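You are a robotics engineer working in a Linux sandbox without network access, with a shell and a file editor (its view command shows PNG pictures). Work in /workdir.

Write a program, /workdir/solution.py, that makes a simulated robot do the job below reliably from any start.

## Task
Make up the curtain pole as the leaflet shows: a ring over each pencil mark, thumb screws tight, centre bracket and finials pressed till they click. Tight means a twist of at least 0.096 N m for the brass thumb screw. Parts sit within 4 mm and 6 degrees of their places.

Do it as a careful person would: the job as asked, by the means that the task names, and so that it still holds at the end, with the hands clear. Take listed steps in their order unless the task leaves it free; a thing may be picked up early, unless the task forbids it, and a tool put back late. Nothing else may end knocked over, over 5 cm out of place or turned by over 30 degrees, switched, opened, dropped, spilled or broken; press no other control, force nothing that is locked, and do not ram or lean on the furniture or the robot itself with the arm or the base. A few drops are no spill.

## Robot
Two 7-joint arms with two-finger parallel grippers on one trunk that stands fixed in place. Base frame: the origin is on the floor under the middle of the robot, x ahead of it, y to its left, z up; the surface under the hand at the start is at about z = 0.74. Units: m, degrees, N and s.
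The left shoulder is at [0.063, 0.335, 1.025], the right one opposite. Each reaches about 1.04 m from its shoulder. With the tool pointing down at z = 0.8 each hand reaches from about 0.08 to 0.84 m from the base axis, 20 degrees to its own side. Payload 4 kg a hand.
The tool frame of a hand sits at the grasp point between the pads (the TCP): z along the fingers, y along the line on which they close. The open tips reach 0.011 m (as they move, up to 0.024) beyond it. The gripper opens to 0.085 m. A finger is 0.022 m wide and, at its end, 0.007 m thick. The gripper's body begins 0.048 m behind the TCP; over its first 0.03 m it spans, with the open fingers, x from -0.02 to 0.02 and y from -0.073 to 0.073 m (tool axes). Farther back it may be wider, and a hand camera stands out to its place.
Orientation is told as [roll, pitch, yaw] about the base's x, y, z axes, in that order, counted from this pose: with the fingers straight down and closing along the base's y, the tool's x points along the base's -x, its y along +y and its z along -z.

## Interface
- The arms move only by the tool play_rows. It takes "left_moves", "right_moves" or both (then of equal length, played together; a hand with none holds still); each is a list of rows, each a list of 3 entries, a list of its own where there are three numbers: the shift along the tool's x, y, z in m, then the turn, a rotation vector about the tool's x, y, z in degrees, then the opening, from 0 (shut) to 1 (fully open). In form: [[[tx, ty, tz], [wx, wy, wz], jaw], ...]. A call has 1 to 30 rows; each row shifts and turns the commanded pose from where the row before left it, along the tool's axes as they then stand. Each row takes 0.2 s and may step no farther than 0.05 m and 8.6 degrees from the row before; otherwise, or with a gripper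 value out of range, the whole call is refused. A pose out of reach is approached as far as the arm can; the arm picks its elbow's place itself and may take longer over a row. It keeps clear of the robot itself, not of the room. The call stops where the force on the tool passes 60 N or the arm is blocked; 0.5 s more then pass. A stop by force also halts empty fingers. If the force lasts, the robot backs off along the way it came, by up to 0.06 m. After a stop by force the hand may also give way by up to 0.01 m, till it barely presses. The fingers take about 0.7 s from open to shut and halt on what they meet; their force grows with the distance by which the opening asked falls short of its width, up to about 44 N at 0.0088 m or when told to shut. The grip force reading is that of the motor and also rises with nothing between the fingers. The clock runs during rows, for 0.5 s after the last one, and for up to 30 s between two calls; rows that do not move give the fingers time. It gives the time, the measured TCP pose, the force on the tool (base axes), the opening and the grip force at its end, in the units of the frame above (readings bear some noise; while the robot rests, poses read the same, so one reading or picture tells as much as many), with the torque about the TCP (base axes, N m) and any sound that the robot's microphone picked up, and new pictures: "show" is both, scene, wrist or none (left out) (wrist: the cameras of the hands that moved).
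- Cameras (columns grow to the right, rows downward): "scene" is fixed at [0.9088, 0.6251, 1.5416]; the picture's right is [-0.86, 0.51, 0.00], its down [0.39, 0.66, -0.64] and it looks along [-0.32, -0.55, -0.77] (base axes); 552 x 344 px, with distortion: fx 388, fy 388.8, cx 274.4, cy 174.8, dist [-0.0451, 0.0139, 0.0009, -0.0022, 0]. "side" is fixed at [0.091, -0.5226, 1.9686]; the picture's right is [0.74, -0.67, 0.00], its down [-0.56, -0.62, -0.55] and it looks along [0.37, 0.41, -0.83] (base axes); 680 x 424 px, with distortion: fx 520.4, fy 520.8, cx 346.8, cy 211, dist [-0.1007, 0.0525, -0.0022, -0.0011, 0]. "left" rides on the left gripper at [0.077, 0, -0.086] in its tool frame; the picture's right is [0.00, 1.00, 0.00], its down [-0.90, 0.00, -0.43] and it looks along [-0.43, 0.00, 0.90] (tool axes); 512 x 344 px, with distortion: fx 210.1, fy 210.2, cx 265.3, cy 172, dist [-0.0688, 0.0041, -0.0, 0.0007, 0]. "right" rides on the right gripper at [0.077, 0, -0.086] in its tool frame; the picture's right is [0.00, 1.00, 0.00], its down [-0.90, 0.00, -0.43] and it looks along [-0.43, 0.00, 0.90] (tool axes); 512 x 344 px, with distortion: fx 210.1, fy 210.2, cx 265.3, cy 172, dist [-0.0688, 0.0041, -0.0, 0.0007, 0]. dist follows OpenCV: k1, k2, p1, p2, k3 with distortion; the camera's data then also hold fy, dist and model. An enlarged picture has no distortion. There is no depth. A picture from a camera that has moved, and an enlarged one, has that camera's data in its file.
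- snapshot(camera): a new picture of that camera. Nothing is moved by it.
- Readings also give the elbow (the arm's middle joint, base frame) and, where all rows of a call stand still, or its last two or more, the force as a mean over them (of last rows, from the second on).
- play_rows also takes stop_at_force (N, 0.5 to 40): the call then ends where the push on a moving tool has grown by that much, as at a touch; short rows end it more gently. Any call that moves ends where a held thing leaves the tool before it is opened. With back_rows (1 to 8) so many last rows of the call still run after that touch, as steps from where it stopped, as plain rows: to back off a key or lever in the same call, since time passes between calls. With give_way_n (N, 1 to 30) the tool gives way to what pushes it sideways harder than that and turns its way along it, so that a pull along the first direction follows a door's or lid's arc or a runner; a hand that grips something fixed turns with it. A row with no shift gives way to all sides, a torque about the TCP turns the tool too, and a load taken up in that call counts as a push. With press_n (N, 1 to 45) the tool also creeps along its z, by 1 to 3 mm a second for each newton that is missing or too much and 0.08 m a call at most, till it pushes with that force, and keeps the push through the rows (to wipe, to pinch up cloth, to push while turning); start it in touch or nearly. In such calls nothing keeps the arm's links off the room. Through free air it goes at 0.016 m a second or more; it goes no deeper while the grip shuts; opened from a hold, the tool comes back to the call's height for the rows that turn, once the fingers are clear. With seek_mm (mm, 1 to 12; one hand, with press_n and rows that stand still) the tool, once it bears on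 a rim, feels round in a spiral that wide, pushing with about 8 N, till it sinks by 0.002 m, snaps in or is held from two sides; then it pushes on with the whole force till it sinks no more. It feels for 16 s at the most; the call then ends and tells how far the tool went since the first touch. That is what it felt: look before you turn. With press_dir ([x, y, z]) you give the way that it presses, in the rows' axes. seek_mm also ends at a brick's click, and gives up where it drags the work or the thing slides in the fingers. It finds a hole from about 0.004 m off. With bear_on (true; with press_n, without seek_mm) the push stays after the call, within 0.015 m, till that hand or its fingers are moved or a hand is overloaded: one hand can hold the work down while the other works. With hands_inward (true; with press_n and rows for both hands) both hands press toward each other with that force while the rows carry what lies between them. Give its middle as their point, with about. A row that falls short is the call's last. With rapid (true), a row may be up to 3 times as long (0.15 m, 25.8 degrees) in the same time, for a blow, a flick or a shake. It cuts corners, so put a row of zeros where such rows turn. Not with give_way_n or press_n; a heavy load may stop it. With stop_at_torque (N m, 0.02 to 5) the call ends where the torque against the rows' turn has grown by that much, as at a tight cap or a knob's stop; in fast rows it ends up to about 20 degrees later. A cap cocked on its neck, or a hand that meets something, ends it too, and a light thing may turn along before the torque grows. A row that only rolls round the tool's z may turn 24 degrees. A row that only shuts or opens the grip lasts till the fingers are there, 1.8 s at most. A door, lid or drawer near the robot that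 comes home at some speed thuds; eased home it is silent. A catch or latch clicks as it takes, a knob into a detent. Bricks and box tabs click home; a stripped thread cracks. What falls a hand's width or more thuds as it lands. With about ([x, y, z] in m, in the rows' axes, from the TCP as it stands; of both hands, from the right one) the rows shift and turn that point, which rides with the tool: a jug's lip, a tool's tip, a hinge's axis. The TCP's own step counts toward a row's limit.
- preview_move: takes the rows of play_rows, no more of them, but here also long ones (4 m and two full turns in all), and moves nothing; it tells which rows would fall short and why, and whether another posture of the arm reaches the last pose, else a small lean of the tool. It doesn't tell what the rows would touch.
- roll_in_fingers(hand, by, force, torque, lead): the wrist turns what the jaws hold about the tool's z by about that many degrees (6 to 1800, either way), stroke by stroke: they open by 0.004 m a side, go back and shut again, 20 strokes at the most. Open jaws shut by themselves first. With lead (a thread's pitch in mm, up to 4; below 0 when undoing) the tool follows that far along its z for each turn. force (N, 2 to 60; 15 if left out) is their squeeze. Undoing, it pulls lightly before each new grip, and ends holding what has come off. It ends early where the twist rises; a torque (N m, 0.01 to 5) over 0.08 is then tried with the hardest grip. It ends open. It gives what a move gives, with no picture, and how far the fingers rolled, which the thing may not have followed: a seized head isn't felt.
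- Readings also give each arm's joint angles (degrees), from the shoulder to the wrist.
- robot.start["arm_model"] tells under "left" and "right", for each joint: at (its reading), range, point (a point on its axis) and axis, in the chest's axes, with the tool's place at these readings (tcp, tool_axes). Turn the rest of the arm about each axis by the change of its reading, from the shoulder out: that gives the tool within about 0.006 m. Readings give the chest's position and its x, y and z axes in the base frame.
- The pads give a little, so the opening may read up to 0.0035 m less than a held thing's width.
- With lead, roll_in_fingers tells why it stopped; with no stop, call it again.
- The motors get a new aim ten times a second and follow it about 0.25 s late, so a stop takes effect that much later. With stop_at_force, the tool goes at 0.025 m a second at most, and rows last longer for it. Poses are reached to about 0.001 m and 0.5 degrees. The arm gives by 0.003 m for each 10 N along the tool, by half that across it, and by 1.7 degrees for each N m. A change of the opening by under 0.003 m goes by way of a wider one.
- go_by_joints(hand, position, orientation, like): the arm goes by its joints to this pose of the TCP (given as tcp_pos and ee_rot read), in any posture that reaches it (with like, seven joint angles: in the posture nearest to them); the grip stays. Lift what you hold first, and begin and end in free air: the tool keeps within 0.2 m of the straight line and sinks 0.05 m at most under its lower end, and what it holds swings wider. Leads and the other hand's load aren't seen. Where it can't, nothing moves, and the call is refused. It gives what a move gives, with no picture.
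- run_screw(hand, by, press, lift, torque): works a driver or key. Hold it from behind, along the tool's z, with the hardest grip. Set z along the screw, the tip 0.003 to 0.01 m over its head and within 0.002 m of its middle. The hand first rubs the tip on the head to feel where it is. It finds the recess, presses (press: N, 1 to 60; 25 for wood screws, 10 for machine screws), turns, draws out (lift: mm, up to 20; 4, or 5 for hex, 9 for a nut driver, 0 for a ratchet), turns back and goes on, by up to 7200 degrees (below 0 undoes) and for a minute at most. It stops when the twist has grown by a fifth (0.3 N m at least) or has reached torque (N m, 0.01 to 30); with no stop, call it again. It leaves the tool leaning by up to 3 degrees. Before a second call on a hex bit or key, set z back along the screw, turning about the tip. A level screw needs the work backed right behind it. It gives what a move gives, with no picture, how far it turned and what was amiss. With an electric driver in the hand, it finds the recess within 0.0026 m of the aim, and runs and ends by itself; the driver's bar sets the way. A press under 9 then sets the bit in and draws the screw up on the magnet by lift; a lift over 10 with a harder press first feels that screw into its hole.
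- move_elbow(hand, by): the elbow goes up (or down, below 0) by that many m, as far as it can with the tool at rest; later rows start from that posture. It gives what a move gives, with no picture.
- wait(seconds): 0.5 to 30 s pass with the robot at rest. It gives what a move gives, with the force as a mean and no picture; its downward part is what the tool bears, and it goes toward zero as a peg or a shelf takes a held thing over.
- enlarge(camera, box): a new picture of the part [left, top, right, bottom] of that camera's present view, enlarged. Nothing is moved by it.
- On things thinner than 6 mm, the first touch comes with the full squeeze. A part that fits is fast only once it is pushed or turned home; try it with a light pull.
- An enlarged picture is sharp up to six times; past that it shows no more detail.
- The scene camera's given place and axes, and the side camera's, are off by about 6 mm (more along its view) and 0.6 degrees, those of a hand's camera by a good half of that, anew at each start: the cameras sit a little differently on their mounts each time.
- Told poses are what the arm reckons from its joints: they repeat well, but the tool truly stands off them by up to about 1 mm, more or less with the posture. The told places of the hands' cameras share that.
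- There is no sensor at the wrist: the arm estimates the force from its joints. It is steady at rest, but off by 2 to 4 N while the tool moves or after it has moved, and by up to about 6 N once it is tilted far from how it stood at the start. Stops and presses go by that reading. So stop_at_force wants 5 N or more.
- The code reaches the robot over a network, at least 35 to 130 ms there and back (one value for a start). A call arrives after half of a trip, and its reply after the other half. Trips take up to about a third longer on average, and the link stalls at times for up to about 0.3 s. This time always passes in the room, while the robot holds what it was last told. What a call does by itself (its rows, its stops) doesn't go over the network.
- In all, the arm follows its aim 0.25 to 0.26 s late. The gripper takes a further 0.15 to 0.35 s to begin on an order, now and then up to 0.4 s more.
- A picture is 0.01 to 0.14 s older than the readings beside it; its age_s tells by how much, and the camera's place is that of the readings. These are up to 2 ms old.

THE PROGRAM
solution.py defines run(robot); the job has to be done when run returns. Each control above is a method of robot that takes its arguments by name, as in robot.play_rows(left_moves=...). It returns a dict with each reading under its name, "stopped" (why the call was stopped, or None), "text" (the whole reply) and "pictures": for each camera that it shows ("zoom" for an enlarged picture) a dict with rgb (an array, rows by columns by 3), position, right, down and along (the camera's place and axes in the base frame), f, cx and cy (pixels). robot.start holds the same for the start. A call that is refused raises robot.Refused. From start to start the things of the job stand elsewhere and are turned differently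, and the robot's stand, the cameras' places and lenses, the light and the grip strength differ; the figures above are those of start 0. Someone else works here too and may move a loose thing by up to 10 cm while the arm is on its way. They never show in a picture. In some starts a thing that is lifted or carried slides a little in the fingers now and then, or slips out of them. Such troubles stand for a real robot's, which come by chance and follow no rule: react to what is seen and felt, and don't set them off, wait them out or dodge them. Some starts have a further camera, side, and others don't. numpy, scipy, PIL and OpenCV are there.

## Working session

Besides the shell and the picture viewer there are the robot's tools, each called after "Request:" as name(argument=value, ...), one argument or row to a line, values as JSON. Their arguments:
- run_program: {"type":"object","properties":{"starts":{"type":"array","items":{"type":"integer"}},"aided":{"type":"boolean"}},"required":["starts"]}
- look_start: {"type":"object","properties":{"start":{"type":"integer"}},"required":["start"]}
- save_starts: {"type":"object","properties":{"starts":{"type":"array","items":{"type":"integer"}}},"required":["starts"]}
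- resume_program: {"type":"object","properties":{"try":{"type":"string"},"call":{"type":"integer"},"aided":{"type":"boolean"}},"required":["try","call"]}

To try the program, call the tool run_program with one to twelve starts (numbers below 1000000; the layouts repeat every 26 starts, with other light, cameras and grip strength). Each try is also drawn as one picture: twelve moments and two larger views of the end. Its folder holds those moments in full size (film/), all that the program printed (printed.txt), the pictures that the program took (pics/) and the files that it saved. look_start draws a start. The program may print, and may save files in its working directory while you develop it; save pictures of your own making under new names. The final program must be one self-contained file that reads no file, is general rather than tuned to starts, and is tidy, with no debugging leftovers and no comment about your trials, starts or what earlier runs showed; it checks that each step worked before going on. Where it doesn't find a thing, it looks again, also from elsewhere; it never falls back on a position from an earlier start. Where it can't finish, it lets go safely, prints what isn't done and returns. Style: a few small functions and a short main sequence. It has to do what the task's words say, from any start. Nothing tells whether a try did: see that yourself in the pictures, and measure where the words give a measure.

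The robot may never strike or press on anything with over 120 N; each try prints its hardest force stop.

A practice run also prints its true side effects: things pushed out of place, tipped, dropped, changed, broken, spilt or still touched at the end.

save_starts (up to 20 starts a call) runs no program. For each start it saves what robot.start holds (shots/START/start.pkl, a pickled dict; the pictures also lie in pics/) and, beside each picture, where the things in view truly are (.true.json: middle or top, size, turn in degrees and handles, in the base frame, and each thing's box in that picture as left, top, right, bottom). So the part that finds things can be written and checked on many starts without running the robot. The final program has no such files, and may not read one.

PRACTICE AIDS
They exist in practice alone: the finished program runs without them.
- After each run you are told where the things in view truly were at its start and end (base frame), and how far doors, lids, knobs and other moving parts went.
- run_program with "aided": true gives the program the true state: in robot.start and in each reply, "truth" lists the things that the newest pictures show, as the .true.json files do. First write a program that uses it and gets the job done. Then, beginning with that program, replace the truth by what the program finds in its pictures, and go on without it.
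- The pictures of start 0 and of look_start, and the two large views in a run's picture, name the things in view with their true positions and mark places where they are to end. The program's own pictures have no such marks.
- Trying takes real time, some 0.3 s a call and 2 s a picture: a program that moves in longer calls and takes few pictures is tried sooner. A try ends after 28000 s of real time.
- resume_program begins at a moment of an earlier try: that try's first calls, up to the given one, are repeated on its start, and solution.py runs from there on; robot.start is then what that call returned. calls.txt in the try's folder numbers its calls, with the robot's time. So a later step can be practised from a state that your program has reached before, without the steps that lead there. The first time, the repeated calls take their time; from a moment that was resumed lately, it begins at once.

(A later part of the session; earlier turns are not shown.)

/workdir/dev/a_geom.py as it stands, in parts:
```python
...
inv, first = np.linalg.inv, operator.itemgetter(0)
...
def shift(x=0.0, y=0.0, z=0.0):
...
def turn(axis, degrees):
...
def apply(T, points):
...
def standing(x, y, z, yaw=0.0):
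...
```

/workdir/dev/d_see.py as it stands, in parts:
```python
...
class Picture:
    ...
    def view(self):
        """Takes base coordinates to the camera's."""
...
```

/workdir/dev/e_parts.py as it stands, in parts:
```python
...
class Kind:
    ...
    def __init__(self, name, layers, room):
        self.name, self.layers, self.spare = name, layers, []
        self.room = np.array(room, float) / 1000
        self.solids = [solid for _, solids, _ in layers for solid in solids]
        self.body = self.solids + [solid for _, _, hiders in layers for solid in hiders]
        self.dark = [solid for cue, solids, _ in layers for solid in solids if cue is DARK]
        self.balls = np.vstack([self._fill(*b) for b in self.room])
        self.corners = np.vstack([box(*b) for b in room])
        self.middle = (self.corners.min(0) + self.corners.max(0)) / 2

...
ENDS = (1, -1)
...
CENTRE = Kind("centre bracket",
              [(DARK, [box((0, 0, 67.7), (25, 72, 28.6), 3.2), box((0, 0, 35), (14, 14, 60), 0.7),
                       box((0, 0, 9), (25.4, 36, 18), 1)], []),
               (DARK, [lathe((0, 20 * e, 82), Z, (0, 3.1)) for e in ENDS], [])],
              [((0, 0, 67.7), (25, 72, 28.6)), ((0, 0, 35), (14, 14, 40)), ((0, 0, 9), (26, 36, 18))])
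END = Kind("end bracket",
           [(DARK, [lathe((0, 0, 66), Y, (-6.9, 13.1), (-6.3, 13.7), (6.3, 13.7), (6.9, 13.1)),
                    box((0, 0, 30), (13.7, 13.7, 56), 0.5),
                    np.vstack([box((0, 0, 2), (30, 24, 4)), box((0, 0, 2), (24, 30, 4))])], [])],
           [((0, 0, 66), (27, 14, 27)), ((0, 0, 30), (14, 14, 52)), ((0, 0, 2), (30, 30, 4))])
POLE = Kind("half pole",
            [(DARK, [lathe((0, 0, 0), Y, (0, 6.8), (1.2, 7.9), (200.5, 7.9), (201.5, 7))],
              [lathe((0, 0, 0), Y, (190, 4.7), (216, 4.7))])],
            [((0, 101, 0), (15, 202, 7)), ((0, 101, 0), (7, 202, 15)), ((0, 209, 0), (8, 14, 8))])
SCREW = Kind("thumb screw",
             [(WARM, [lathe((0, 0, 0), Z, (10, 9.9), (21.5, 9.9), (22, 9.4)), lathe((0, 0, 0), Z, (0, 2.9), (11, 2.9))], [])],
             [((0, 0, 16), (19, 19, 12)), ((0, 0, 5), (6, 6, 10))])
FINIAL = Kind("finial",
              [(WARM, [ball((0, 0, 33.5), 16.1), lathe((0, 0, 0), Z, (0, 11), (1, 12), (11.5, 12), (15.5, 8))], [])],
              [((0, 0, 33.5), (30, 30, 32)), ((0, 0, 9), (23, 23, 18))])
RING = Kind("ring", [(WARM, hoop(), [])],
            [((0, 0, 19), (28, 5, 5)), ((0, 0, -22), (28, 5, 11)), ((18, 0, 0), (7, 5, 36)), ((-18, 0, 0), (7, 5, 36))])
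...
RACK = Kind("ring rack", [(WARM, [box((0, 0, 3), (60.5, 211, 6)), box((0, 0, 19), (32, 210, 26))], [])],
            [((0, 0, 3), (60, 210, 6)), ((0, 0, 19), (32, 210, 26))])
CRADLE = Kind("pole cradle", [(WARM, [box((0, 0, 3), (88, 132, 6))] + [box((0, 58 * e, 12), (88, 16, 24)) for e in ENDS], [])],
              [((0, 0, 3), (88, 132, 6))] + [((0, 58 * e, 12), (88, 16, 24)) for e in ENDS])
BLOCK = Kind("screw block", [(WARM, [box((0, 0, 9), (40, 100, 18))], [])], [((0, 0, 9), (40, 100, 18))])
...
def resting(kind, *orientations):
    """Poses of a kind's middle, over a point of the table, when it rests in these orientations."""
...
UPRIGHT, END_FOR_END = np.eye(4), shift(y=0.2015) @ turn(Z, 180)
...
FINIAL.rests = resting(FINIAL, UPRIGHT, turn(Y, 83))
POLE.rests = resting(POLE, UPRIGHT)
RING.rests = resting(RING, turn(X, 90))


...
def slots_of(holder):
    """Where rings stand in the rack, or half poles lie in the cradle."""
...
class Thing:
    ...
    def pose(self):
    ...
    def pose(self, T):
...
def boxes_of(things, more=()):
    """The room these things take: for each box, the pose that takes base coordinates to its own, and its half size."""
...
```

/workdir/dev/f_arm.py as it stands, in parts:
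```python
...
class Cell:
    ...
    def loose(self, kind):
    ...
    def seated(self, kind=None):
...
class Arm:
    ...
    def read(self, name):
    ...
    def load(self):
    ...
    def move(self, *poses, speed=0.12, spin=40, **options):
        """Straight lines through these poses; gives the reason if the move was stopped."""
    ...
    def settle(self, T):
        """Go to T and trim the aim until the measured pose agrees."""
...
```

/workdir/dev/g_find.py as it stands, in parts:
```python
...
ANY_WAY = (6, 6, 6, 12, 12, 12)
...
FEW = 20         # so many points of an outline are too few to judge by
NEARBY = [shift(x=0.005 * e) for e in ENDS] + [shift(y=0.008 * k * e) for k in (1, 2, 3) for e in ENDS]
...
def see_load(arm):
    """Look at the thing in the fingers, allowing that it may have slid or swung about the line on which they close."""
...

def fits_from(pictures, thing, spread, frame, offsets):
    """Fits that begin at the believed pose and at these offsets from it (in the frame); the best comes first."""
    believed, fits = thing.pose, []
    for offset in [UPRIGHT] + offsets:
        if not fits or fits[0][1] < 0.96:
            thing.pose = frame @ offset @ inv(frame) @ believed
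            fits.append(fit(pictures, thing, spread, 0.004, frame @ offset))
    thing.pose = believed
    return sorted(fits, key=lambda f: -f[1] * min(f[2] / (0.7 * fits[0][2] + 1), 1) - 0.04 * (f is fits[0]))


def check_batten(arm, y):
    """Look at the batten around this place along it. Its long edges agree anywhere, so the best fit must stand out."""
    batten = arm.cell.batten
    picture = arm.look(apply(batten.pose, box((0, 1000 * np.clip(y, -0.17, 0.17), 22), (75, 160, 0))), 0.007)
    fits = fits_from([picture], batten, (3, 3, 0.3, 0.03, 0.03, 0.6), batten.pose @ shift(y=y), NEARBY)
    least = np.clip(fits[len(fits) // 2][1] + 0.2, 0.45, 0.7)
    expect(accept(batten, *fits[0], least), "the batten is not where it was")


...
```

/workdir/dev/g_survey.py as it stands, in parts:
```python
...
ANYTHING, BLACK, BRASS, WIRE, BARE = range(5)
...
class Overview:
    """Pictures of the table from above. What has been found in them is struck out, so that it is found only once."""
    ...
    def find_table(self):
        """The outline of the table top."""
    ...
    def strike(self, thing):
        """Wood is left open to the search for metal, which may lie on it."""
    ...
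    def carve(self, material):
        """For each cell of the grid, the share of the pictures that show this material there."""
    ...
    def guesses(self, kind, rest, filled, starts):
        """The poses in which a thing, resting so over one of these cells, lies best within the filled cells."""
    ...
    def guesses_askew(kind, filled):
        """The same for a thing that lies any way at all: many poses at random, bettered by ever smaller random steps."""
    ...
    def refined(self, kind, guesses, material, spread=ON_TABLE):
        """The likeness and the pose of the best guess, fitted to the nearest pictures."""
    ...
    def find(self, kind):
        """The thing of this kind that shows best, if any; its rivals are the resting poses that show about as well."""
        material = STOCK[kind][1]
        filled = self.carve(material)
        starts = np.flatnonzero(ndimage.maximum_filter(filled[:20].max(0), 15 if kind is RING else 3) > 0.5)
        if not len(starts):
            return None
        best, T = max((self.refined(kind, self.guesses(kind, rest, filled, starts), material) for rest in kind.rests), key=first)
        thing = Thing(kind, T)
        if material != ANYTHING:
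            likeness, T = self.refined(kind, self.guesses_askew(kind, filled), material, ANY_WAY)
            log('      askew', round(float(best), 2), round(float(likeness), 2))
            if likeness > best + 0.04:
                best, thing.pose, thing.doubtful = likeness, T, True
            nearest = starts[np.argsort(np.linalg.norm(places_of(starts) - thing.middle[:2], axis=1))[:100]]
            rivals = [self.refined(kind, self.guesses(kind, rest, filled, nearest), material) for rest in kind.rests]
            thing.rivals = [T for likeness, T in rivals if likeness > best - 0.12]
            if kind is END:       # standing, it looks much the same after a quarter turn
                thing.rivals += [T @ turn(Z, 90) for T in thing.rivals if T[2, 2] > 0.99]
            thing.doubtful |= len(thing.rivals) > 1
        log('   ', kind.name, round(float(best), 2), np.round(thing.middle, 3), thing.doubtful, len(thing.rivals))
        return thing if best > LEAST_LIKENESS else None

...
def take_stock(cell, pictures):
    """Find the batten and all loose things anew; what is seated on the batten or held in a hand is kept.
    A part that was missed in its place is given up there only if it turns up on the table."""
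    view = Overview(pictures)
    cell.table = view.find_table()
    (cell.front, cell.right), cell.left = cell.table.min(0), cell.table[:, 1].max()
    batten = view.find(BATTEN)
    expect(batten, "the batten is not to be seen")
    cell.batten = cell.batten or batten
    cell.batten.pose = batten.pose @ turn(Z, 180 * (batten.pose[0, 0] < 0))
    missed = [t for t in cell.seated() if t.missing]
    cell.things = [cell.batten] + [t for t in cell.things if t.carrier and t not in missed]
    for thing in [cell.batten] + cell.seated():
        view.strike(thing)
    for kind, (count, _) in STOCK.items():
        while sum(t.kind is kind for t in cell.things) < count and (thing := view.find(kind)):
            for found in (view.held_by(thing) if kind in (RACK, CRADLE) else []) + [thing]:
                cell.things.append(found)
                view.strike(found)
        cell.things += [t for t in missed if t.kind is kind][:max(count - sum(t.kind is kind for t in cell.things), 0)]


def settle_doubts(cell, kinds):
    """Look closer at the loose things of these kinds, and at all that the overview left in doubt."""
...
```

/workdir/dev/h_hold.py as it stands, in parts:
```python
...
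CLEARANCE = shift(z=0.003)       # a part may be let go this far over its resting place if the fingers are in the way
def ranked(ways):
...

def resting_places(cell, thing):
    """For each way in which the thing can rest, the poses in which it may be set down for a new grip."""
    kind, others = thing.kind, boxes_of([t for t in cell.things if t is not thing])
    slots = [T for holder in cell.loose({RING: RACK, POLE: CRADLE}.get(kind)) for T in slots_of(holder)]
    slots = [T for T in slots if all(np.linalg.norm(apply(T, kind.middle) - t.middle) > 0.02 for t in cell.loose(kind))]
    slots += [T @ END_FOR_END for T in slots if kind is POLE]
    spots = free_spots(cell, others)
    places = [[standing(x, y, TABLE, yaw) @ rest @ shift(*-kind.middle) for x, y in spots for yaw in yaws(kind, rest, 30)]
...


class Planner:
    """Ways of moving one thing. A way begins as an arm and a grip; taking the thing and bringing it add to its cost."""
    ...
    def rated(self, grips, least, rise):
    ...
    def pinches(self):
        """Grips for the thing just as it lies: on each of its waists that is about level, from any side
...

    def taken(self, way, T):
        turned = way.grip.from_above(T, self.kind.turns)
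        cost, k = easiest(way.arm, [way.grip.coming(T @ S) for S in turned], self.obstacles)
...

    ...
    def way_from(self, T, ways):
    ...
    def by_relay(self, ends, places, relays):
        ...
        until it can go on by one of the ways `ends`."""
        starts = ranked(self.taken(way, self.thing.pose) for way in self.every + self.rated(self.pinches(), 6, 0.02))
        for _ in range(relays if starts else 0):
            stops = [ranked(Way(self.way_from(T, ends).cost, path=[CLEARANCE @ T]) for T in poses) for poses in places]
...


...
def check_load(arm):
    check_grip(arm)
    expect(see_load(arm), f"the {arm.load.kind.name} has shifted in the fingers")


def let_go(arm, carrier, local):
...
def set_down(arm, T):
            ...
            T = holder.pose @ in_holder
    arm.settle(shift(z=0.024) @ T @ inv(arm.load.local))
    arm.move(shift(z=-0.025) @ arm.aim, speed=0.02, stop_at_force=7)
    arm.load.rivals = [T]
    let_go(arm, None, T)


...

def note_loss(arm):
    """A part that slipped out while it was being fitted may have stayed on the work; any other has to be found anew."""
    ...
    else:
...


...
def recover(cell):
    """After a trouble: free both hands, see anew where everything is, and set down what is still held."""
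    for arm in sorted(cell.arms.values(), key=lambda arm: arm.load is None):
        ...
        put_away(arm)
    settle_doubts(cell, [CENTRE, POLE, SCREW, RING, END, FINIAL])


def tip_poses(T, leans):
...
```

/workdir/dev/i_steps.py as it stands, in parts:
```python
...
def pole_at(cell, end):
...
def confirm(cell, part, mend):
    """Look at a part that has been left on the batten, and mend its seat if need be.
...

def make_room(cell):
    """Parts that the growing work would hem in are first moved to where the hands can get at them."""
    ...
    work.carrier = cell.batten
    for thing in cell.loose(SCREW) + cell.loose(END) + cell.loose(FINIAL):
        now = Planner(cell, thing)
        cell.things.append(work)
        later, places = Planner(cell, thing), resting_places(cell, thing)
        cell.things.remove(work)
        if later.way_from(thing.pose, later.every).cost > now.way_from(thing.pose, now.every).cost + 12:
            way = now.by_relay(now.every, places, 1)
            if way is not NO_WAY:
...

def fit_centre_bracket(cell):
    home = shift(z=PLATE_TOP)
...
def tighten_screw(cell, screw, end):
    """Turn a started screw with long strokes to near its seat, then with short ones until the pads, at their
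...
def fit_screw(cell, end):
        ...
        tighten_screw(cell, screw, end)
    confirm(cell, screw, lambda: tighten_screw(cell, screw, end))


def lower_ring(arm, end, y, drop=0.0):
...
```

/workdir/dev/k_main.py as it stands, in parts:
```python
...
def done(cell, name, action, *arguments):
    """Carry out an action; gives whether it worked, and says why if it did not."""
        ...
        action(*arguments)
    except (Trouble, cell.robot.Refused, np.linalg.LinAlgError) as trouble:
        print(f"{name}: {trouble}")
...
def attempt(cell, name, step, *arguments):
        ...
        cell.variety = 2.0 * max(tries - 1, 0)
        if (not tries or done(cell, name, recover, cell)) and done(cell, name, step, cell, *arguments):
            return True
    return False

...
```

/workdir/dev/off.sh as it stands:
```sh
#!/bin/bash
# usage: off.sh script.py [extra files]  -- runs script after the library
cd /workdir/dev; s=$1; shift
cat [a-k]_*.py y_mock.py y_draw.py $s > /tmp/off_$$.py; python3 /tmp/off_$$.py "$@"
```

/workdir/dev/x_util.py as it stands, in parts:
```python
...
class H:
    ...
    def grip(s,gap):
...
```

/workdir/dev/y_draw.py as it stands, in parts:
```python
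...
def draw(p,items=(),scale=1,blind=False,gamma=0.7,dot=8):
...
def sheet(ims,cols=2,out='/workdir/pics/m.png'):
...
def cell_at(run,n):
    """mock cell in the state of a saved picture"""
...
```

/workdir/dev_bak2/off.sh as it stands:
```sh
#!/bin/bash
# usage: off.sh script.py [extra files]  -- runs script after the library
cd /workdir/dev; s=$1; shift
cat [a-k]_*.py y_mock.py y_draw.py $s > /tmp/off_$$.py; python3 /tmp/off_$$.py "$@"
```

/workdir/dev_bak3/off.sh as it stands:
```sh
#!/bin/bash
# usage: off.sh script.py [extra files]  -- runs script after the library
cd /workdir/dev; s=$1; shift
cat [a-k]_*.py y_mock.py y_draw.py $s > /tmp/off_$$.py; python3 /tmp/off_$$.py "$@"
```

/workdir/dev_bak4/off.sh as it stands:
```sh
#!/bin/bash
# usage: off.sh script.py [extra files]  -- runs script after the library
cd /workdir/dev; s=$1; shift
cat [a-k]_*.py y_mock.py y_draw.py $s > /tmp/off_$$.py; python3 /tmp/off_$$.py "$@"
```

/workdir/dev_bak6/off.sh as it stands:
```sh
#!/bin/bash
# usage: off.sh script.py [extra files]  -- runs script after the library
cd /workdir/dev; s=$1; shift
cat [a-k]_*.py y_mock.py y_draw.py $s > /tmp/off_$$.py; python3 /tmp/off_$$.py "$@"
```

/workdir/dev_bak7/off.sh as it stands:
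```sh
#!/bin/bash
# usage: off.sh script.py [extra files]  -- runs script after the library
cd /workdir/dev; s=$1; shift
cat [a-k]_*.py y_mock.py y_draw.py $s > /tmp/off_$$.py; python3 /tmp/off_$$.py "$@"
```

View /workdir/pics/m2.png

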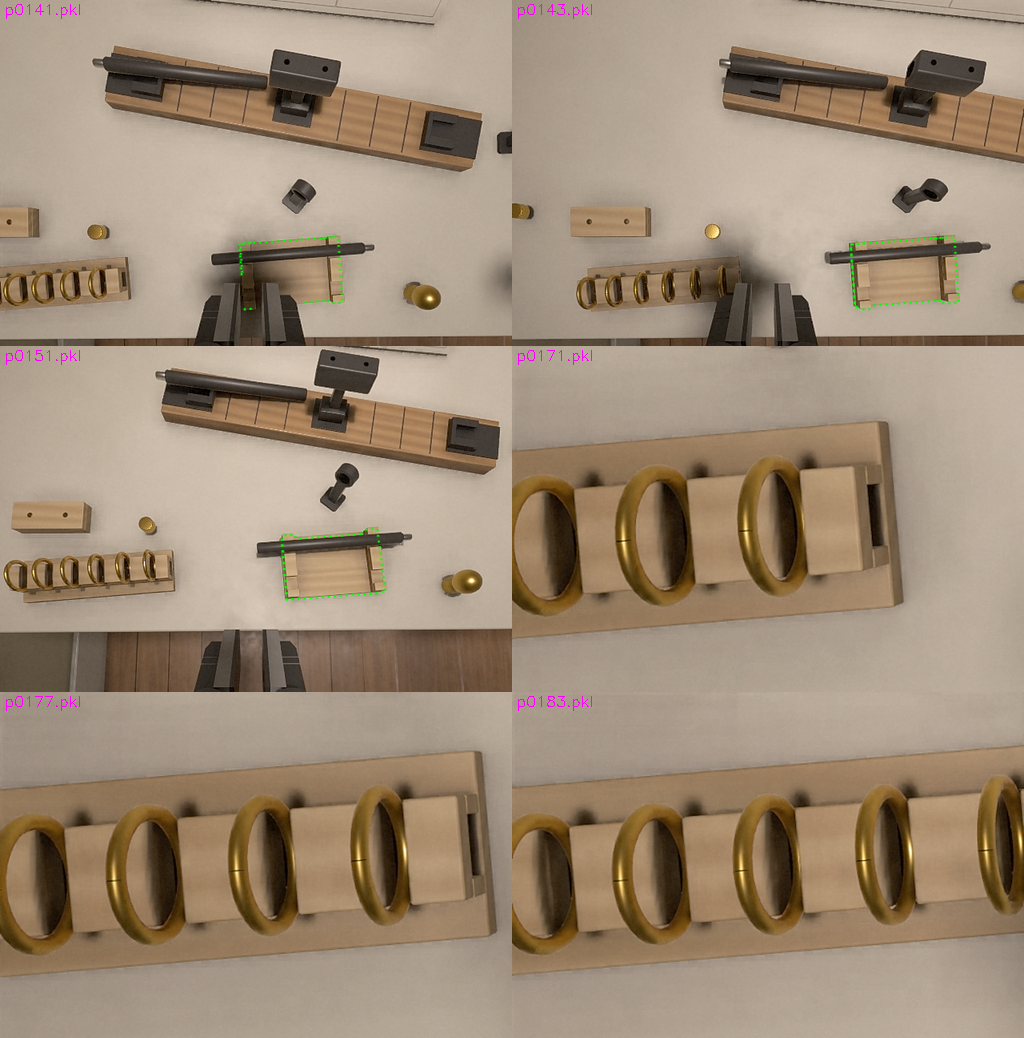

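```bash
cd /workdir/dev; python3 - <<'E'
import re
def sub(f,a,b):
    s=open(f).read(); assert s.count(a)==1,(f,a,s.count(a)); open(f,'w').write(s.replace(a,b))
# batten loyalty
sub('g_find.py','''def fits_from(pictures, thing, spread, frame, offsets):
    """Fits that begin at the believed pose and at these offsets from it (in the frame); the best comes first."""''',
'''def fits_from(pictures, thing, spread, frame, offsets, lead=0.04):
    """Fits that begin at the believed pose, which is given a lead, and at these offsets from it (in the frame);
    the best comes first."""''')
sub('g_find.py','- 0.04 * (f is fits[0]))','- lead * (f is fits[0]))')
sub('g_find.py','''batten.pose @ shift(y=y), NEARBY)
    least = np.clip(fits[len(fits) // 2][1] + 0.2, 0.45, 0.7)''','''batten.pose @ shift(y=y), NEARBY, 0.15)
    least = np.clip(fits[len(fits) // 2][1] + 0.2, 0.45, 0.7 if fits[0][2] > 6 * FEW else 0.6)''')
# survey
sub('g_survey.py','''            likeness, T = self.refined(kind, self.guesses_askew(kind, filled), material, ANY_WAY)
''','''            perched = [T for perch in kind.perches for T in self.guesses(kind, perch, filled, starts)]
            likeness, T = self.refined(kind, self.guesses_askew(kind, filled) + perched, material, ANY_WAY)
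''')
sub('e_parts.py','self.name, self.layers, self.spare = name, layers, []','self.name, self.layers, self.spare, self.perches = name, layers, [], []')
sub('e_parts.py','''POLE.rests = resting(POLE, UPRIGHT)
''','''POLE.rests = resting(POLE, UPRIGHT)
POLE.perches = [shift(z=z) @ turn(X, tilt) for z, tilt in ((0.022, 8), (0.032, 16), (0.031, 0), (0.038, 4))]     # on other things
''')
sub('g_survey.py','''    missed = [t for t in cell.seated() if t.missing]
    cell.things = [cell.batten] + [t for t in cell.things if t.carrier and t not in missed]
    for thing in [cell.batten] + cell.seated():
        view.strike(thing)
''','''    for thing in [cell.batten] + cell.seated():
        view.strike(thing)
    missed = [t for t in cell.seated() if t.missing and not t.fast]
    cell.things = [cell.batten] + [t for t in cell.things if t.carrier and t not in missed]
''')
sub('i_steps.py','''    confirm(cell, screw, lambda: tighten_screw(cell, screw, end))
''','''    confirm(cell, screw, lambda: tighten_screw(cell, screw, end))
    pole_at(cell, end).fast = True
''')
# set down
sub('h_hold.py','''    arm.settle(shift(z=0.024) @ T @ inv(arm.load.local))
    arm.move(shift(z=-0.025) @ arm.aim, speed=0.02, stop_at_force=7)
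''','''    height = 0.024 if seen else 0.045
    arm.settle(shift(z=height) @ T @ inv(arm.load.local))
    arm.move(shift(z=-height - 0.001) @ arm.aim, speed=0.02, stop_at_force=7)
''')
sub('h_hold.py','''    see_load(arm)
    T = inv(CLEARANCE) @ T
''','''    seen, T = see_load(arm), inv(CLEARANCE) @ T
''')
sub('k_main.py','except (Trouble, cell.robot.Refused, np.linalg.LinAlgError) as trouble:','except Exception as trouble:')
E
cat > /tmp/t1.txt <<'E'
import glob
log=lambda *a:print(*a) if 'pole' in str(a) or 'askew' in str(a) else None
run='041_start379'
c,a,p=cell_at(run,141)
ps=[]
for f in sorted(glob.glob(f'/workdir/runs/{run}/p01[3-6]*.pkl')):
    n=int(f[-8:-4])
    if 138<n<165:
        q=load(f); q.arm=c.arms[q.d['side']]; q.arm.camera=q.d['camera']; ps.append(q)
print(len(ps),[q.name for q in ps])
for t in c.things:
    if isinstance(t.carrier,Arm): c.things.remove(t)
print([(t.kind.name,t.carrier is not None) for t in c.things if t.kind in (POLE,CENTRE)])
c.things=[t for t in c.things if t.kind is not POLE]
t0=time.time(); take_stock(c,ps[:12]); print(time.time()-t0)
for t in c.loose(POLE): print(t.middle,t.pose[:3,1])
sheet([draw(q,[(t.kind.layers,t.pose) for t in c.loose(POLE)]) for q in (ps[0],ps[1],ps[4],ps[5])],2,'/workdir/pics/m2.png')
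E
OMP_NUM_THREADS=1 ./off.sh /tmp/t1.txt
```

```text
12 ['p0141.pkl', 'p0143.pkl', 'p0145.pkl', 'p0147.pkl', 'p0149.pkl', 'p0151.pkl', 'p0154.pkl', 'p0156.pkl', 'p0158.pkl', 'p0160.pkl', 'p0162.pkl', 'p0164.pkl']
[('half pole', False), ('centre bracket', True)]
    pole cradle 0.69 [ 0.599 -0.072  0.752] False 0
      askew 0.42 0.36
    half pole 0.42 [0.869 0.028 0.748] False 1
      askew 0.79 0.8
      askew 0.81 0.81
      askew 0.84 0.79
      askew 0.8 0.8
      askew 0.8 0.74
      askew 0.72 0.68
26.214557886123657
[ 0.6252 -0.0583  0.764 ] [-0.0806  0.9967 -0.    ]
[0.869  0.028  0.7479] [0.082  0.9966 0.    ]
```

```bash
cd /workdir/dev; cat > /tmp/t1.txt <<'E'
import glob
run='041_start379'
c,a,p=cell_at(run,141)
ps=[]
for f in sorted(glob.glob(f'/workdir/runs/{run}/p01[3-6]*.pkl')):
    n=int(f[-8:-4])
    if 138<n<165:
        q=load(f); q.arm=c.arms[q.d['side']]; q.arm.camera=q.d['camera']; ps.append(q)
c.things=[t for t in c.things if t.kind is not POLE and not isinstance(t.carrier,Arm)]
v=Overview(ps); v.find_table()
for t in [c.batten]+c.seated(): v.strike(t)
filled=v.carve(BLACK)
for tilt in (-4,0,2,4,6):
    T=standing(0.856,0.067,0.779,-5)@turn(X,tilt)@pose(-POLE.middle); print(tilt,v.likeness(POLE,T,BLACK))
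T=standing(0.856,0.067,0.779,-5)@turn(X,3)@pose(-POLE.middle)
starts = np.flatnonzero(ndimage.maximum_filter(filled[:20].max(0), 3) > 0.5)
for perch in POLE.perches:
    g=v.guesses(POLE,perch,filled,starts); l,B=v.refined(POLE,g,BLACK,ANY_WAY); print(l,apply(B,POLE.middle),B[:3,1])
im=np.hstack([np.dstack([filled[k]]*3)[200:560,100:300] for k in (2,6,10,13,16)])
ims=[draw(q,[(POLE.layers,T)]) for q in (ps[0],ps[5])]+[np.uint8(255*np.dstack([v.shows[k][BLACK],v.open[k][BLACK]*0.5,v.shows[k][BLACK]])) for k in (0,5)]
sheet(ims+[np.uint8(255*np.clip(im[:344,:512],0,1)),np.uint8(255*np.clip(im[:344,488:],0,1))],2,'/workdir/pics/m2.png')
E
OMP_NUM_THREADS=1 ./off.sh /tmp/t1.txt
```

```text
-4 0.30700923318819073
0 0.516824736915137
2 0.5562187502627123
4 0.5559061687237257
6 0.5272494472425278
0.6585427326974667 [ 0.6262 -0.072   0.7648] [ 0.0763 -0.9969  0.0174]
0.21360854065530518 [0.731  0.5445 0.7721] [ 0.9602 -0.0547  0.274 ]
0.3192305354351131 [0.734  0.5406 0.7687] [-0.9999  0.002  -0.0148]
0.19020326554794484 [0.7308 0.5432 0.7772] [-0.9952  0.0125  0.0974]
```

View /workdir/pics/m2.png

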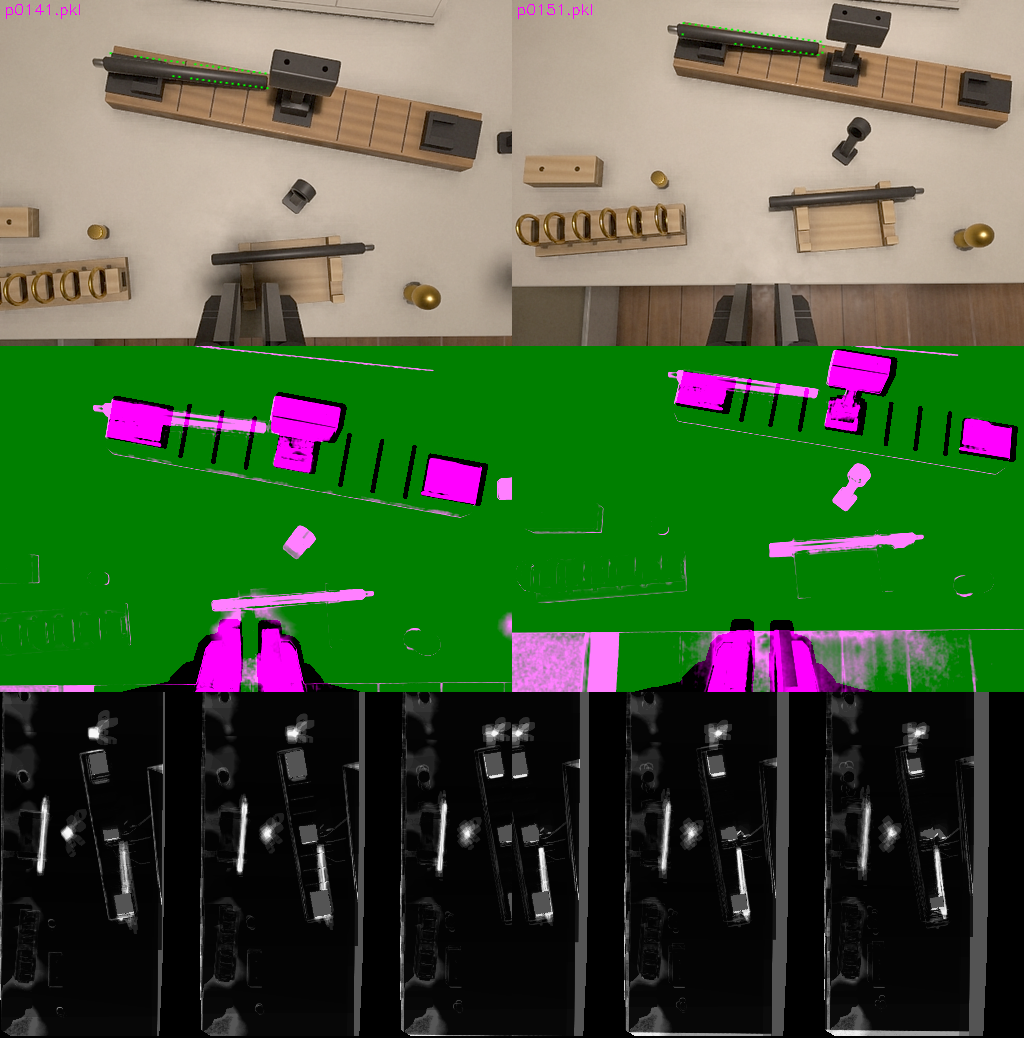

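```bash
cd /workdir/dev; python3 - <<'E'
def sub(f,a,b):
    s=open(f).read(); assert s.count(a)==1,(f,a,s.count(a)); open(f,'w').write(s.replace(a,b))
sub('g_survey.py','''            perched = [T for perch in kind.perches for T in self.guesses(kind, perch, filled, starts)]
            likeness, T = self.refined(kind, self.guesses_askew(kind, filled) + perched, material, ANY_WAY)
''','''            inland = filled * ndimage.binary_erosion(self.top, iterations=8)      # the dark beyond the edges misleads
            perched = [T for perch in kind.perches for T in self.guesses(kind, perch, inland, starts)]
            likeness, T = self.refined(kind, self.guesses_askew(kind, inland) + perched, material, ANY_WAY)
''')
sub('h_hold.py','''        starts = ranked(self.taken(way, self.thing.pose) for way in self.every + self.rated(self.pinches(), 6, 0.02))
''','''        starts = ranked(self.taken(way, self.thing.pose) for way in self.any_way())
''')
sub('h_hold.py','''    def taken(self, way, T):
''','''    def any_way(self):
        return self.every + self.rated(self.pinches(), 6, 0.02)

    def taken(self, way, T):
''')
sub('i_steps.py','''    for thing in cell.loose(SCREW) + cell.loose(END) + cell.loose(FINIAL):
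        now = Planner(cell, thing)
        cell.things.append(work)
        later, places = Planner(cell, thing), resting_places(cell, thing)
        cell.things.remove(work)
        if later.way_from(thing.pose, later.every).cost > now.way_from(thing.pose, now.every).cost + 12:
''','''    for thing in [t for kind in (POLE, SCREW, RING, END, FINIAL) for t in cell.loose(kind) if not in_holder(cell, t)]:
        now = Planner(cell, thing)
        cell.things.append(work)
        later, places = Planner(cell, thing), resting_places(cell, thing)
        cell.things.remove(work)
        if later.way_from(thing.pose, later.every).cost > now.way_from(thing.pose, now.any_way()).cost + 12:
''')
sub('h_hold.py','''def resting_places(cell, thing):
    """For each way in which the thing can rest, the poses in which it may be set down for a new grip."""
    kind, others = thing.kind, boxes_of([t for t in cell.things if t is not thing])
    slots = [T for holder in cell.loose({RING: RACK, POLE: CRADLE}.get(kind)) for T in slots_of(holder)]
    slots = [T for T in slots if all(np.linalg.norm(apply(T, kind.middle) - t.middle) > 0.02 for t in cell.loose(kind))]
''','''def slots_for(cell, kind):
    return [T for holder in cell.loose({RING: RACK, POLE: CRADLE}.get(kind)) for T in slots_of(holder)]


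def in_slot(thing, slot):
    return np.linalg.norm(apply(slot, thing.kind.middle) - thing.middle) < 0.02


def resting_places(cell, thing):
    """For each way in which the thing can rest, the poses in which it may be set down for a new grip."""
    kind, others = thing.kind, boxes_of([t for t in cell.things if t is not thing])
    slots = [T for T in slots_for(cell, kind) if not any(in_slot(t, T) for t in cell.loose(kind))]
''')
sub('i_steps.py','''    for thing in [t for kind in (POLE, SCREW, RING, END, FINIAL) for t in cell.loose(kind) if not in_holder(cell, t)]:
        now = Planner(cell, thing)
''','''    for thing in [t for kind in (POLE, SCREW, RING, END, FINIAL) for t in cell.loose(kind)]:
        if any(in_slot(thing, slot) for slot in slots_for(cell, thing.kind)):
            continue
        now = Planner(cell, thing)
''')
sub('k_main.py','''        if (not tries or done(cell, name, recover, cell)) and done(cell, name, step, cell, *arguments):
            return True
''','''        if tries and not done(cell, name, recover, cell):
            continue
        if tries and step is not get_ready and not done(cell, name, make_room, cell):
            continue
        if done(cell, name, step, cell, *arguments):
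            return True
''')
E
cat > /tmp/t1.txt <<'E'
import glob
log=lambda *a:print(*a) if 'pole' in str(a) or 'askew' in str(a) or 'PLAN' in str(a) else None
run='041_start379'
c,a,p=cell_at(run,141)
ps=[]
for f in sorted(glob.glob(f'/workdir/runs/{run}/p01[3-6]*.pkl')):
    n=int(f[-8:-4])
    if 138<n<165:
        q=load(f); q.arm=c.arms[q.d['side']]; q.arm.camera=q.d['camera']; ps.append(q)
c.things=[t for t in c.things if t.kind is not POLE and not isinstance(t.carrier,Arm)]
t0=time.time(); take_stock(c,ps[:12]); print(time.time()-t0)
for t in c.loose(POLE): print(t.middle,t.pose[:3,1])
sheet([draw(q,[(t.kind.layers,t.pose) for t in c.loose(POLE)]) for q in (ps[0],ps[1],ps[4],ps[5])],2,'/workdir/pics/m2.png')
def carry(way): print('CARRY',way.thing.kind.name,way.arm.side,way.cost,way.grip.lift,way.path[0][:3,3])
def set_down(*a): pass
t0=time.time(); make_room(c); print(time.time()-t0)
E
OMP_NUM_THREADS=1 ./off.sh /tmp/t1.txt; cat y_seq.txt
```

```text
    pole cradle 0.69 [ 0.599 -0.072  0.752] False 0
      askew 0.42 0.66
    half pole 0.66 [0.855 0.078 0.78 ] True 0
      askew 0.79 0.8
      askew 0.81 0.8
      askew 0.84 0.79
      askew 0.8 0.8
      askew 0.8 0.76
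      askew 0.72 0.69
24.945366382598877
[ 0.6252 -0.0583  0.764 ] [-0.0806  0.9967 -0.    ]
[0.855  0.0777 0.7802] [0.1358 0.9907 0.0128]
CARRY half pole left 4.214606036633066 0.06 [ 0.5823 -0.1753  0.767 ]
4.324707508087158
# offline run of the whole sequence with perfect perception
log=lambda *a:None; tr=where=scene=save_state=lambda *a,**k:None
def see_standing(*a,**k): return True
Arm.look=lambda *a,**k:None
def check_grip(arm): pass
def see_load(arm): return True
def check_batten(*a,**k): return True
def check_pole(*a,**k): return True
def sits(arm,part,d): return True
def stroke(arm,tools): pass
_bt=bring_tips
def bring_tips(arm,points,d,b):
    r=_bt(arm,points,d,b); L=inv(arm.cell.batten.pose)@r[0]; OUT.append(f'<{L[1,3]*100:.0f} {angle(L[:3,2],-Z):.0f}>'); return r
_ph=[0]
def see_knob(arm,screw): return 0
def _press(self,*a,**k): self.cell.pressed.fast=True
Arm.push=_press
_open=Arm.open_to
def _o(self,o):
    _open(self,o)
    if o==0 and self.grip: self.cell.robot.r[self.side+'_finger_gap']=self.grip.width; self.cell.reply.update(self.cell.robot.r)
Arm.open_to=_o
_gap=Arm.gap
Arm.gap=property(lambda s: s.grip.width if s.load else float(s.read('finger_gap')))
OUT=[]
_plan=plan
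def gname(kind,g): return (kind.grips+kind.spare).index(g) if g in kind.grips+kind.spare else f'P{g.width*1000:.0f}'+'low'*(g.lift<0.05)
def plan(cell,kind,path,arms):
    t0=time.time(); w=_plan(cell,kind,path,arms)
    if w is NO_WAY: OUT.append('none'); return w
    OUT.append(f"{kind.name.split()[0][:2]}{w.arm.side[0].upper()}{gname(kind,w.grip)}:{w.cost:.0f}"+('' if w.path is path else f'>{np.round(w.path[0][:2,3],2)}')+(f'({time.time()-t0:.0f}s)' if time.time()-t0>4 else '')); return w
_sd=set_down
def set_down(arm,T): OUT.append(f'[down {arm.load.kind.name[:3]} {arm.side[0]}{gname(arm.load.kind,arm.grip)}]'); _sd(arm,T)
_route=Arm.route
def _r(self,p,m):
    l=_route(self,p,m)
    if l is None: OUT.append('noroute:'+'/'.join(f.name for f in __import__('traceback').extract_stack()[-5:-2]))
    return l
Arm.route=_r
def one(n):
    del OUT[:]; t0=time.time(); c=mock_cell(n); c.table=cv2.convexHull(np.vstack([apply(t.pose,t.kind.corners)[:,:2] for t in c.things]).astype(np.float32))
    steps=[(make_room,),(fit_centre_bracket,)]+[(f,e) for f in (fit_pole,fit_screw) for e in (1,-1)]+[(hang_ring,e,m) for e in (1,-1) for m in MARKS]+[(f,e) for f in (fit_end_bracket,fit_finial) for e in (1,-1)]
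    try:
        for a in c.arms.values(): a.park()
        for f,*a in steps: f(c,*a)
    except Trouble as e: OUT.append(f'FAIL {f.__name__}{a} {e}')
    return f"{n} {time.time()-t0:.0f}s "+' '.join(OUT)
if __name__=='__main__':
    import multiprocessing as mp
    with mp.Pool() as p:
        for r in p.imap(one,[int(a) for a in sys.argv[1:]] or range(26)): print(r,flush=True)
```

```bash
cd /workdir/dev; python3 - <<'E'
def sub(f,a,b):
    s=open(f).read(); assert s.count(a)==1,(f,a,s.count(a)); open(f,'w').write(s.replace(a,b))
sub('k_main.py','''        if tries and not done(cell, name, recover, cell):
            continue
        if tries and step is not get_ready and not done(cell, name, make_room, cell):
            continue
        if done(cell, name, step, cell, *arguments):
            return True
''','''        if (not tries or done(cell, name, recover, cell)) and done(cell, name, step, cell, *arguments):
            return True
''')
s=open('i_steps.py').read(); i=s.index('def make_room'); j=s.index('def fit_centre_bracket'); mr=s[i:j]; open('i_steps.py','w').write(s[:i]+s[j:])
sub('h_hold.py','def note_loss(arm):',mr+'def note_loss(arm):')
sub('h_hold.py','''    settle_doubts(cell, [CENTRE, POLE, SCREW, RING, END, FINIAL])
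''','''    settle_doubts(cell, [CENTRE, POLE, SCREW, RING, END, FINIAL])
    make_room(cell)
''')
sub('h_hold.py','''see anew where everything is, and set down what is still held."""''','''see anew where everything is, set down what is still held, and clear the work."""''')
sub('e_parts.py','[((0, 0, 3), (88, 132, 6))] + [((0, 58 * e, 12), (88, 16, 24)) for e in ENDS])','[((0, 0, 3), (95, 139, 6))] + [((0, 59 * e, 12), (95, 21, 24)) for e in ENDS])')
E
(OMP_NUM_THREADS=1 ./off.sh y_seq.txt > /tmp/seq.out 2>&1 &) ; cat a_geom.py b_kin.py c_shape.py; head -5 ../runs/041_start365/calls.txt; ls ../runs/041_start365 | grep -v pkl; ls ../runs/041_start365/pics | wc -l; df -h /workdir | tail -1
```

```text
import collections
import contextlib
import copy
import functools
import itertools
import operator

import cv2
import numpy as np
from scipy import ndimage
from scipy.spatial import ConvexHull
from scipy.spatial.distance import cdist
from scipy.spatial.transform import Rotation

# ---------------------------------------------------------------- poses (4 x 4 matrices, metres and degrees)

X, Y, Z = np.eye(3)
TOOL_DOWN = np.diag([-1.0, 1.0, -1.0])
inv, first = np.linalg.inv, operator.itemgetter(0)


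def unit(v):
    return v / np.maximum(np.linalg.norm(v, axis=-1, keepdims=True), 1e-12)


def pose(p=(0, 0, 0), R=np.eye(3)):
    T = np.eye(4)
    T[:3, :3], T[:3, 3] = R, p
    return T


def shift(x=0.0, y=0.0, z=0.0):
    return pose((x, y, z))


def turn(axis, degrees):
    return pose(R=Rotation.from_rotvec(np.asarray(axis) * degrees, degrees=True).as_matrix())


def twist(v):
    """Pose from a shift (m) and a rotation vector (rad)."""
    return pose(v[:3], Rotation.from_rotvec(v[3:]).as_matrix())


def apply(T, points):
    return np.asarray(points) @ T[:3, :3].T + T[:3, 3]


def standing(x, y, z, yaw=0.0):
    return shift(x, y, z) @ turn(Z, yaw)


def yaw_of(T):
    return np.degrees(np.arctan2(T[1, 0], T[0, 0]))


def rotvec(R):
    return Rotation.from_matrix(R[:3, :3]).as_rotvec(degrees=True)


def apart(A, B):
    """Distance and angle between two poses."""
    return np.linalg.norm(A[:3, 3] - B[:3, 3]), np.linalg.norm(rotvec(inv(A) @ B))


def angle(u, v):
    return np.degrees(np.arccos(np.clip(unit(u) @ unit(v), -1, 1)))


def between(A, B, s):
    """The pose a share s of the straight way from A to B."""
    R = A[:3, :3] @ Rotation.from_rotvec(s * rotvec(inv(A) @ B), degrees=True).as_matrix()
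    return pose(A[:3, 3] + s * (B[:3, 3] - A[:3, 3]), R)


def leaning(heading, lean):
    """Tool orientation: camera uppermost, fingers leaning from straight down toward a heading."""
    return turn(Z, heading) @ turn(Y, -lean) @ turn(X, 180)


# ---------------------------------------------------------------- arm kinematics

UPPER_ARM, FOREARM, WRIST_TO_TCP = 0.4207, 0.3143, 0.3095
JOINT_LOW = np.array([-175, -126, -175, 2, -175, -117, -175.0])
JOINT_HIGH = np.array([175, 126, 175, 145, 175, 117, 175.0])
JOINT_SIGNS = {"left": np.array([-1, 1, 1, 1, 1, 1, 1]), "right": np.array([1, 1, -1, 1, -1, 1, -1])}
SHOULDERS = {"left": np.array([0.06, 0.33, 1.025]), "right": np.array([0.06, -0.33, 1.025])}
OUTWARD = {"left": 1, "right": -1}
SWIVELS = np.arange(-40.0, 81.0, 10.0)


def _spin(axis, a):
    R = np.zeros(a.shape + (3, 3))
    i, j = (axis + 1) % 3, (axis + 2) % 3
    R[..., axis, axis] = 1
    R[..., i, i] = R[..., j, j] = np.cos(a)
    R[..., j, i], R[..., i, j] = np.sin(a), -np.sin(a)
    return R


def forward(side, joints):
    """Elbows, wrists and tool poses for an array of joint angles."""
    a = np.radians(joints) * JOINT_SIGNS[side]
    R = _spin(2, a[..., 0]) @ _spin(1, a[..., 1])
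    elbow = SHOULDERS[side] + UPPER_ARM * R[..., 2]
    R = R @ _spin(2, a[..., 2]) @ _spin(1, a[..., 3])
    wrist = elbow + FOREARM * R[..., 2]
    R = R @ _spin(2, a[..., 4]) @ _spin(1, a[..., 5]) @ _spin(2, a[..., 6] + np.pi)
    T = np.zeros(R.shape[:-2] + (4, 4))
    T[..., :3, :3], T[..., :3, 3], T[..., 3, 3] = R, wrist + WRIST_TO_TCP * R[..., 2], 1
    return elbow, wrist, T


def postures(side, T):
    """Joint angles that reach T, for each swivel of the elbow and either bend of the wrist, and their strain."""
    wrist = T[:3, 3] - WRIST_TO_TCP * T[:3, 2] - SHOULDERS[side]
    d = np.linalg.norm(wrist)
    line = wrist / d
    along = min((UPPER_ARM ** 2 - FOREARM ** 2 + d * d) / (2 * d), UPPER_ARM - 1e-6)
    up = unit(Z - line * line[2])
    out = OUTWARD[side] * np.cross(up, line)
    s = np.radians(SWIVELS)[:, None]
    elbow = along * line + np.sqrt(UPPER_ARM ** 2 - along ** 2) * (np.cos(s) * up + np.sin(s) * out)
    a1, a2 = np.arctan2(elbow[:, 1], elbow[:, 0]), np.arccos(elbow[:, 2] / UPPER_ARM)
    R = _spin(2, a1) @ _spin(1, a2)
    fore = np.einsum("nji,nj->ni", R, unit(wrist - elbow))
    a3, a4 = np.arctan2(fore[:, 1], fore[:, 0]), np.arccos(np.clip(fore[:, 2], -1, 1))
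    M = np.swapaxes(R @ _spin(2, a3) @ _spin(1, a4), 1, 2) @ T[:3, :3] @ np.diag([-1.0, -1, 1])
    a5, a6 = np.arctan2(M[:, 1, 2], M[:, 0, 2]), np.arccos(np.clip(M[:, 2, 2], -1, 1))
    a7 = np.arctan2(M[:, 2, 1], -M[:, 2, 0])
    a = np.vstack([np.c_[a1, a2, a3, a4, a5, a6, a7], np.c_[a1, a2, a3, a4, a5 + np.pi, -a6, a7 + np.pi]])
    joints = (np.degrees(a) * JOINT_SIGNS[side] + 180) % 360 - 180
    margin = np.minimum(joints - JOINT_LOW, JOINT_HIGH - joints)
    strain = (np.clip(1 - margin / [40, 25, 40, 35, 50, 25, 60], 0, None) ** 2).sum(1) * 3
    strain += (np.tile(SWIVELS - 15, 2) / 60) ** 2 + (np.clip(np.abs(joints[:, 2]) - 50, 0, None) / 60) ** 2
    to_spare = UPPER_ARM + FOREARM - d
    strain += 4 * np.clip(1 - joints[:, 5] / 25, 0, 1.2) ** 2 + 6 * max(1 - to_spare / 0.04, 0) ** 2
    strain[(margin < [5, 5, 5, 8, 8, 5, 12]).any(1) | (to_spare < 0.004)] = np.inf
    return joints, strain


def strain_at(side, T):
    return postures(side, T)[1].min()


# ---------------------------------------------------------------- shapes
# A solid is a cloud of points that stands for its convex hull.

def box(centre, size, round_off=0.0):
    """Box, given in mm."""
    corners = np.array(list(itertools.product((-0.5, 0.5), repeat=3))) * (np.array(size) - 2 * round_off)
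    if round_off:
        corners = (corners[:, None] + ball((0, 0, 0), round_off, 150) * 1000).reshape(-1, 3)
    return (corners + centre) / 1000


def ball(centre, radius, count=1500):
    k = np.arange(count) + 0.5
    z, a = 1 - 2 * k / count, k * np.pi * (3 - np.sqrt(5))
    return (np.c_[np.sqrt(1 - z * z) * np.cos(a), np.sqrt(1 - z * z) * np.sin(a), z] * radius + centre) / 1000


def lathe(centre, axis, *profile):
    """Solid of revolution about a coordinate axis, from (place along the axis, radius) pairs in mm."""
    a = np.linspace(0, 2 * np.pi, 64, endpoint=False)[:, None]
    rim = np.cos(a) * np.roll(axis, 1) + np.sin(a) * np.roll(axis, 2)
    return (np.vstack([at * axis + radius * rim for at, radius in profile]) + centre) / 1000


def bar(start, end, radius, width):
    """A flat link of the gripper: round-ended in the y-z plane, of this width along x (metres)."""
    a = np.linspace(0, 2 * np.pi, 8, endpoint=False)
    rim = np.c_[np.cos(a), np.sin(a)] * radius
    flat = np.vstack([start + rim, end + rim])
    return np.vstack([np.c_[np.full(len(flat), x), flat] for x in (-width / 2, width / 2)])


def tip_reach(gap):
    """How far the finger tips reach beyond the TCP at this opening."""
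    return np.sqrt(0.0575 ** 2 - (gap / 2 - 0.0055) ** 2) - 0.033


def finger_links(gap):
    """(start, end, radius, width) of the links of the finger on the +y side."""
    y, tip = gap / 2, tip_reach(gap)
    knuckle = np.array([y + 0.0257, tip - 0.051])
    swing = 0.8 * (1 - gap / 0.085)
    crank = np.array([0.0306 + 0.0317 * np.cos(swing - 0.12), -0.0835 + 0.0317 * np.sin(swing - 0.12)])
    return [(np.array([y + 0.0037, tip - 0.0035]), np.array([y + 0.0037, tip - 0.034]), 0.0037, 0.022),
            (np.array([y + 0.009, tip - 0.013]), np.array([y + 0.009, tip - 0.043]), 0.005, 0.018),
            (np.array([y + 0.008, tip - 0.044]), knuckle, 0.007, 0.028),
            (np.array([y + 0.008, tip - 0.045]), np.array([0.0132, -0.0775]), 0.007, 0.039),
            (knuckle, crank, 0.007, 0.028),
            (crank, np.array([0.0306, -0.0835]), 0.008, 0.028)]


def hand_solids(gap):
    links = [bar(*link) for link in finger_links(gap)]
    pad = box((0, 500 * gap + 3.5, 1000 * tip_reach(gap) - 18.75), (22, 7, 37.5))
    fingers = [pad] + links[1:]
    return fingers + [s * (1, -1, 1) for s in fingers] + [box((0, 0, -100), (62, 80, 72))]


@functools.lru_cache(None)
def hand_balls(gap):
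    """The gripper, its camera and the wrist as balls (x, y, z, radius) in the tool frame."""
    balls = [(x, gap / 2 + 0.0035, tip_reach(gap), 0.0) for x in (-0.011, 0.011)]
    for start, end, radius, width in finger_links(gap):
        along = np.linspace(start, end, int(np.linalg.norm(end - start) / (1.6 * radius)) + 2)
        across = np.linspace(radius - width / 2, width / 2 - radius, max(2, int(width / (1.7 * radius))))
        balls += [(x, y, z, radius) for x in across for y, z in along]
    balls += [(x, -y, z, r) for x, y, z, r in balls]
    balls += [(x, y, -0.082, 0.02) for x in (-0.012, 0.012) for y in (-0.02, 0.02)]
    balls += [(0, 0, z, 0.046) for z in np.arange(-0.115, -0.32, -0.03)]
    balls += [(0.083, y, -0.098, 0.024) for y in (-0.008, 0.008)] + [(0.05, 0, -0.115, 0.02)]
    balls += [(0.056, y, -0.17, 0.026) for y in (-0.025, 0.025)]
    return np.array(balls)


1 7.5 s go_by_joints
2 12.9 s go_by_joints
3 18.3 s go_by_joints
4 18.4 s enlarge
5 20.1 s go_by_joints
calls.txt
film
film.png
log.txt
pics
printed.txt
solution.py
1402
/dev/vda        252G  7.8G   74G  10% /
```

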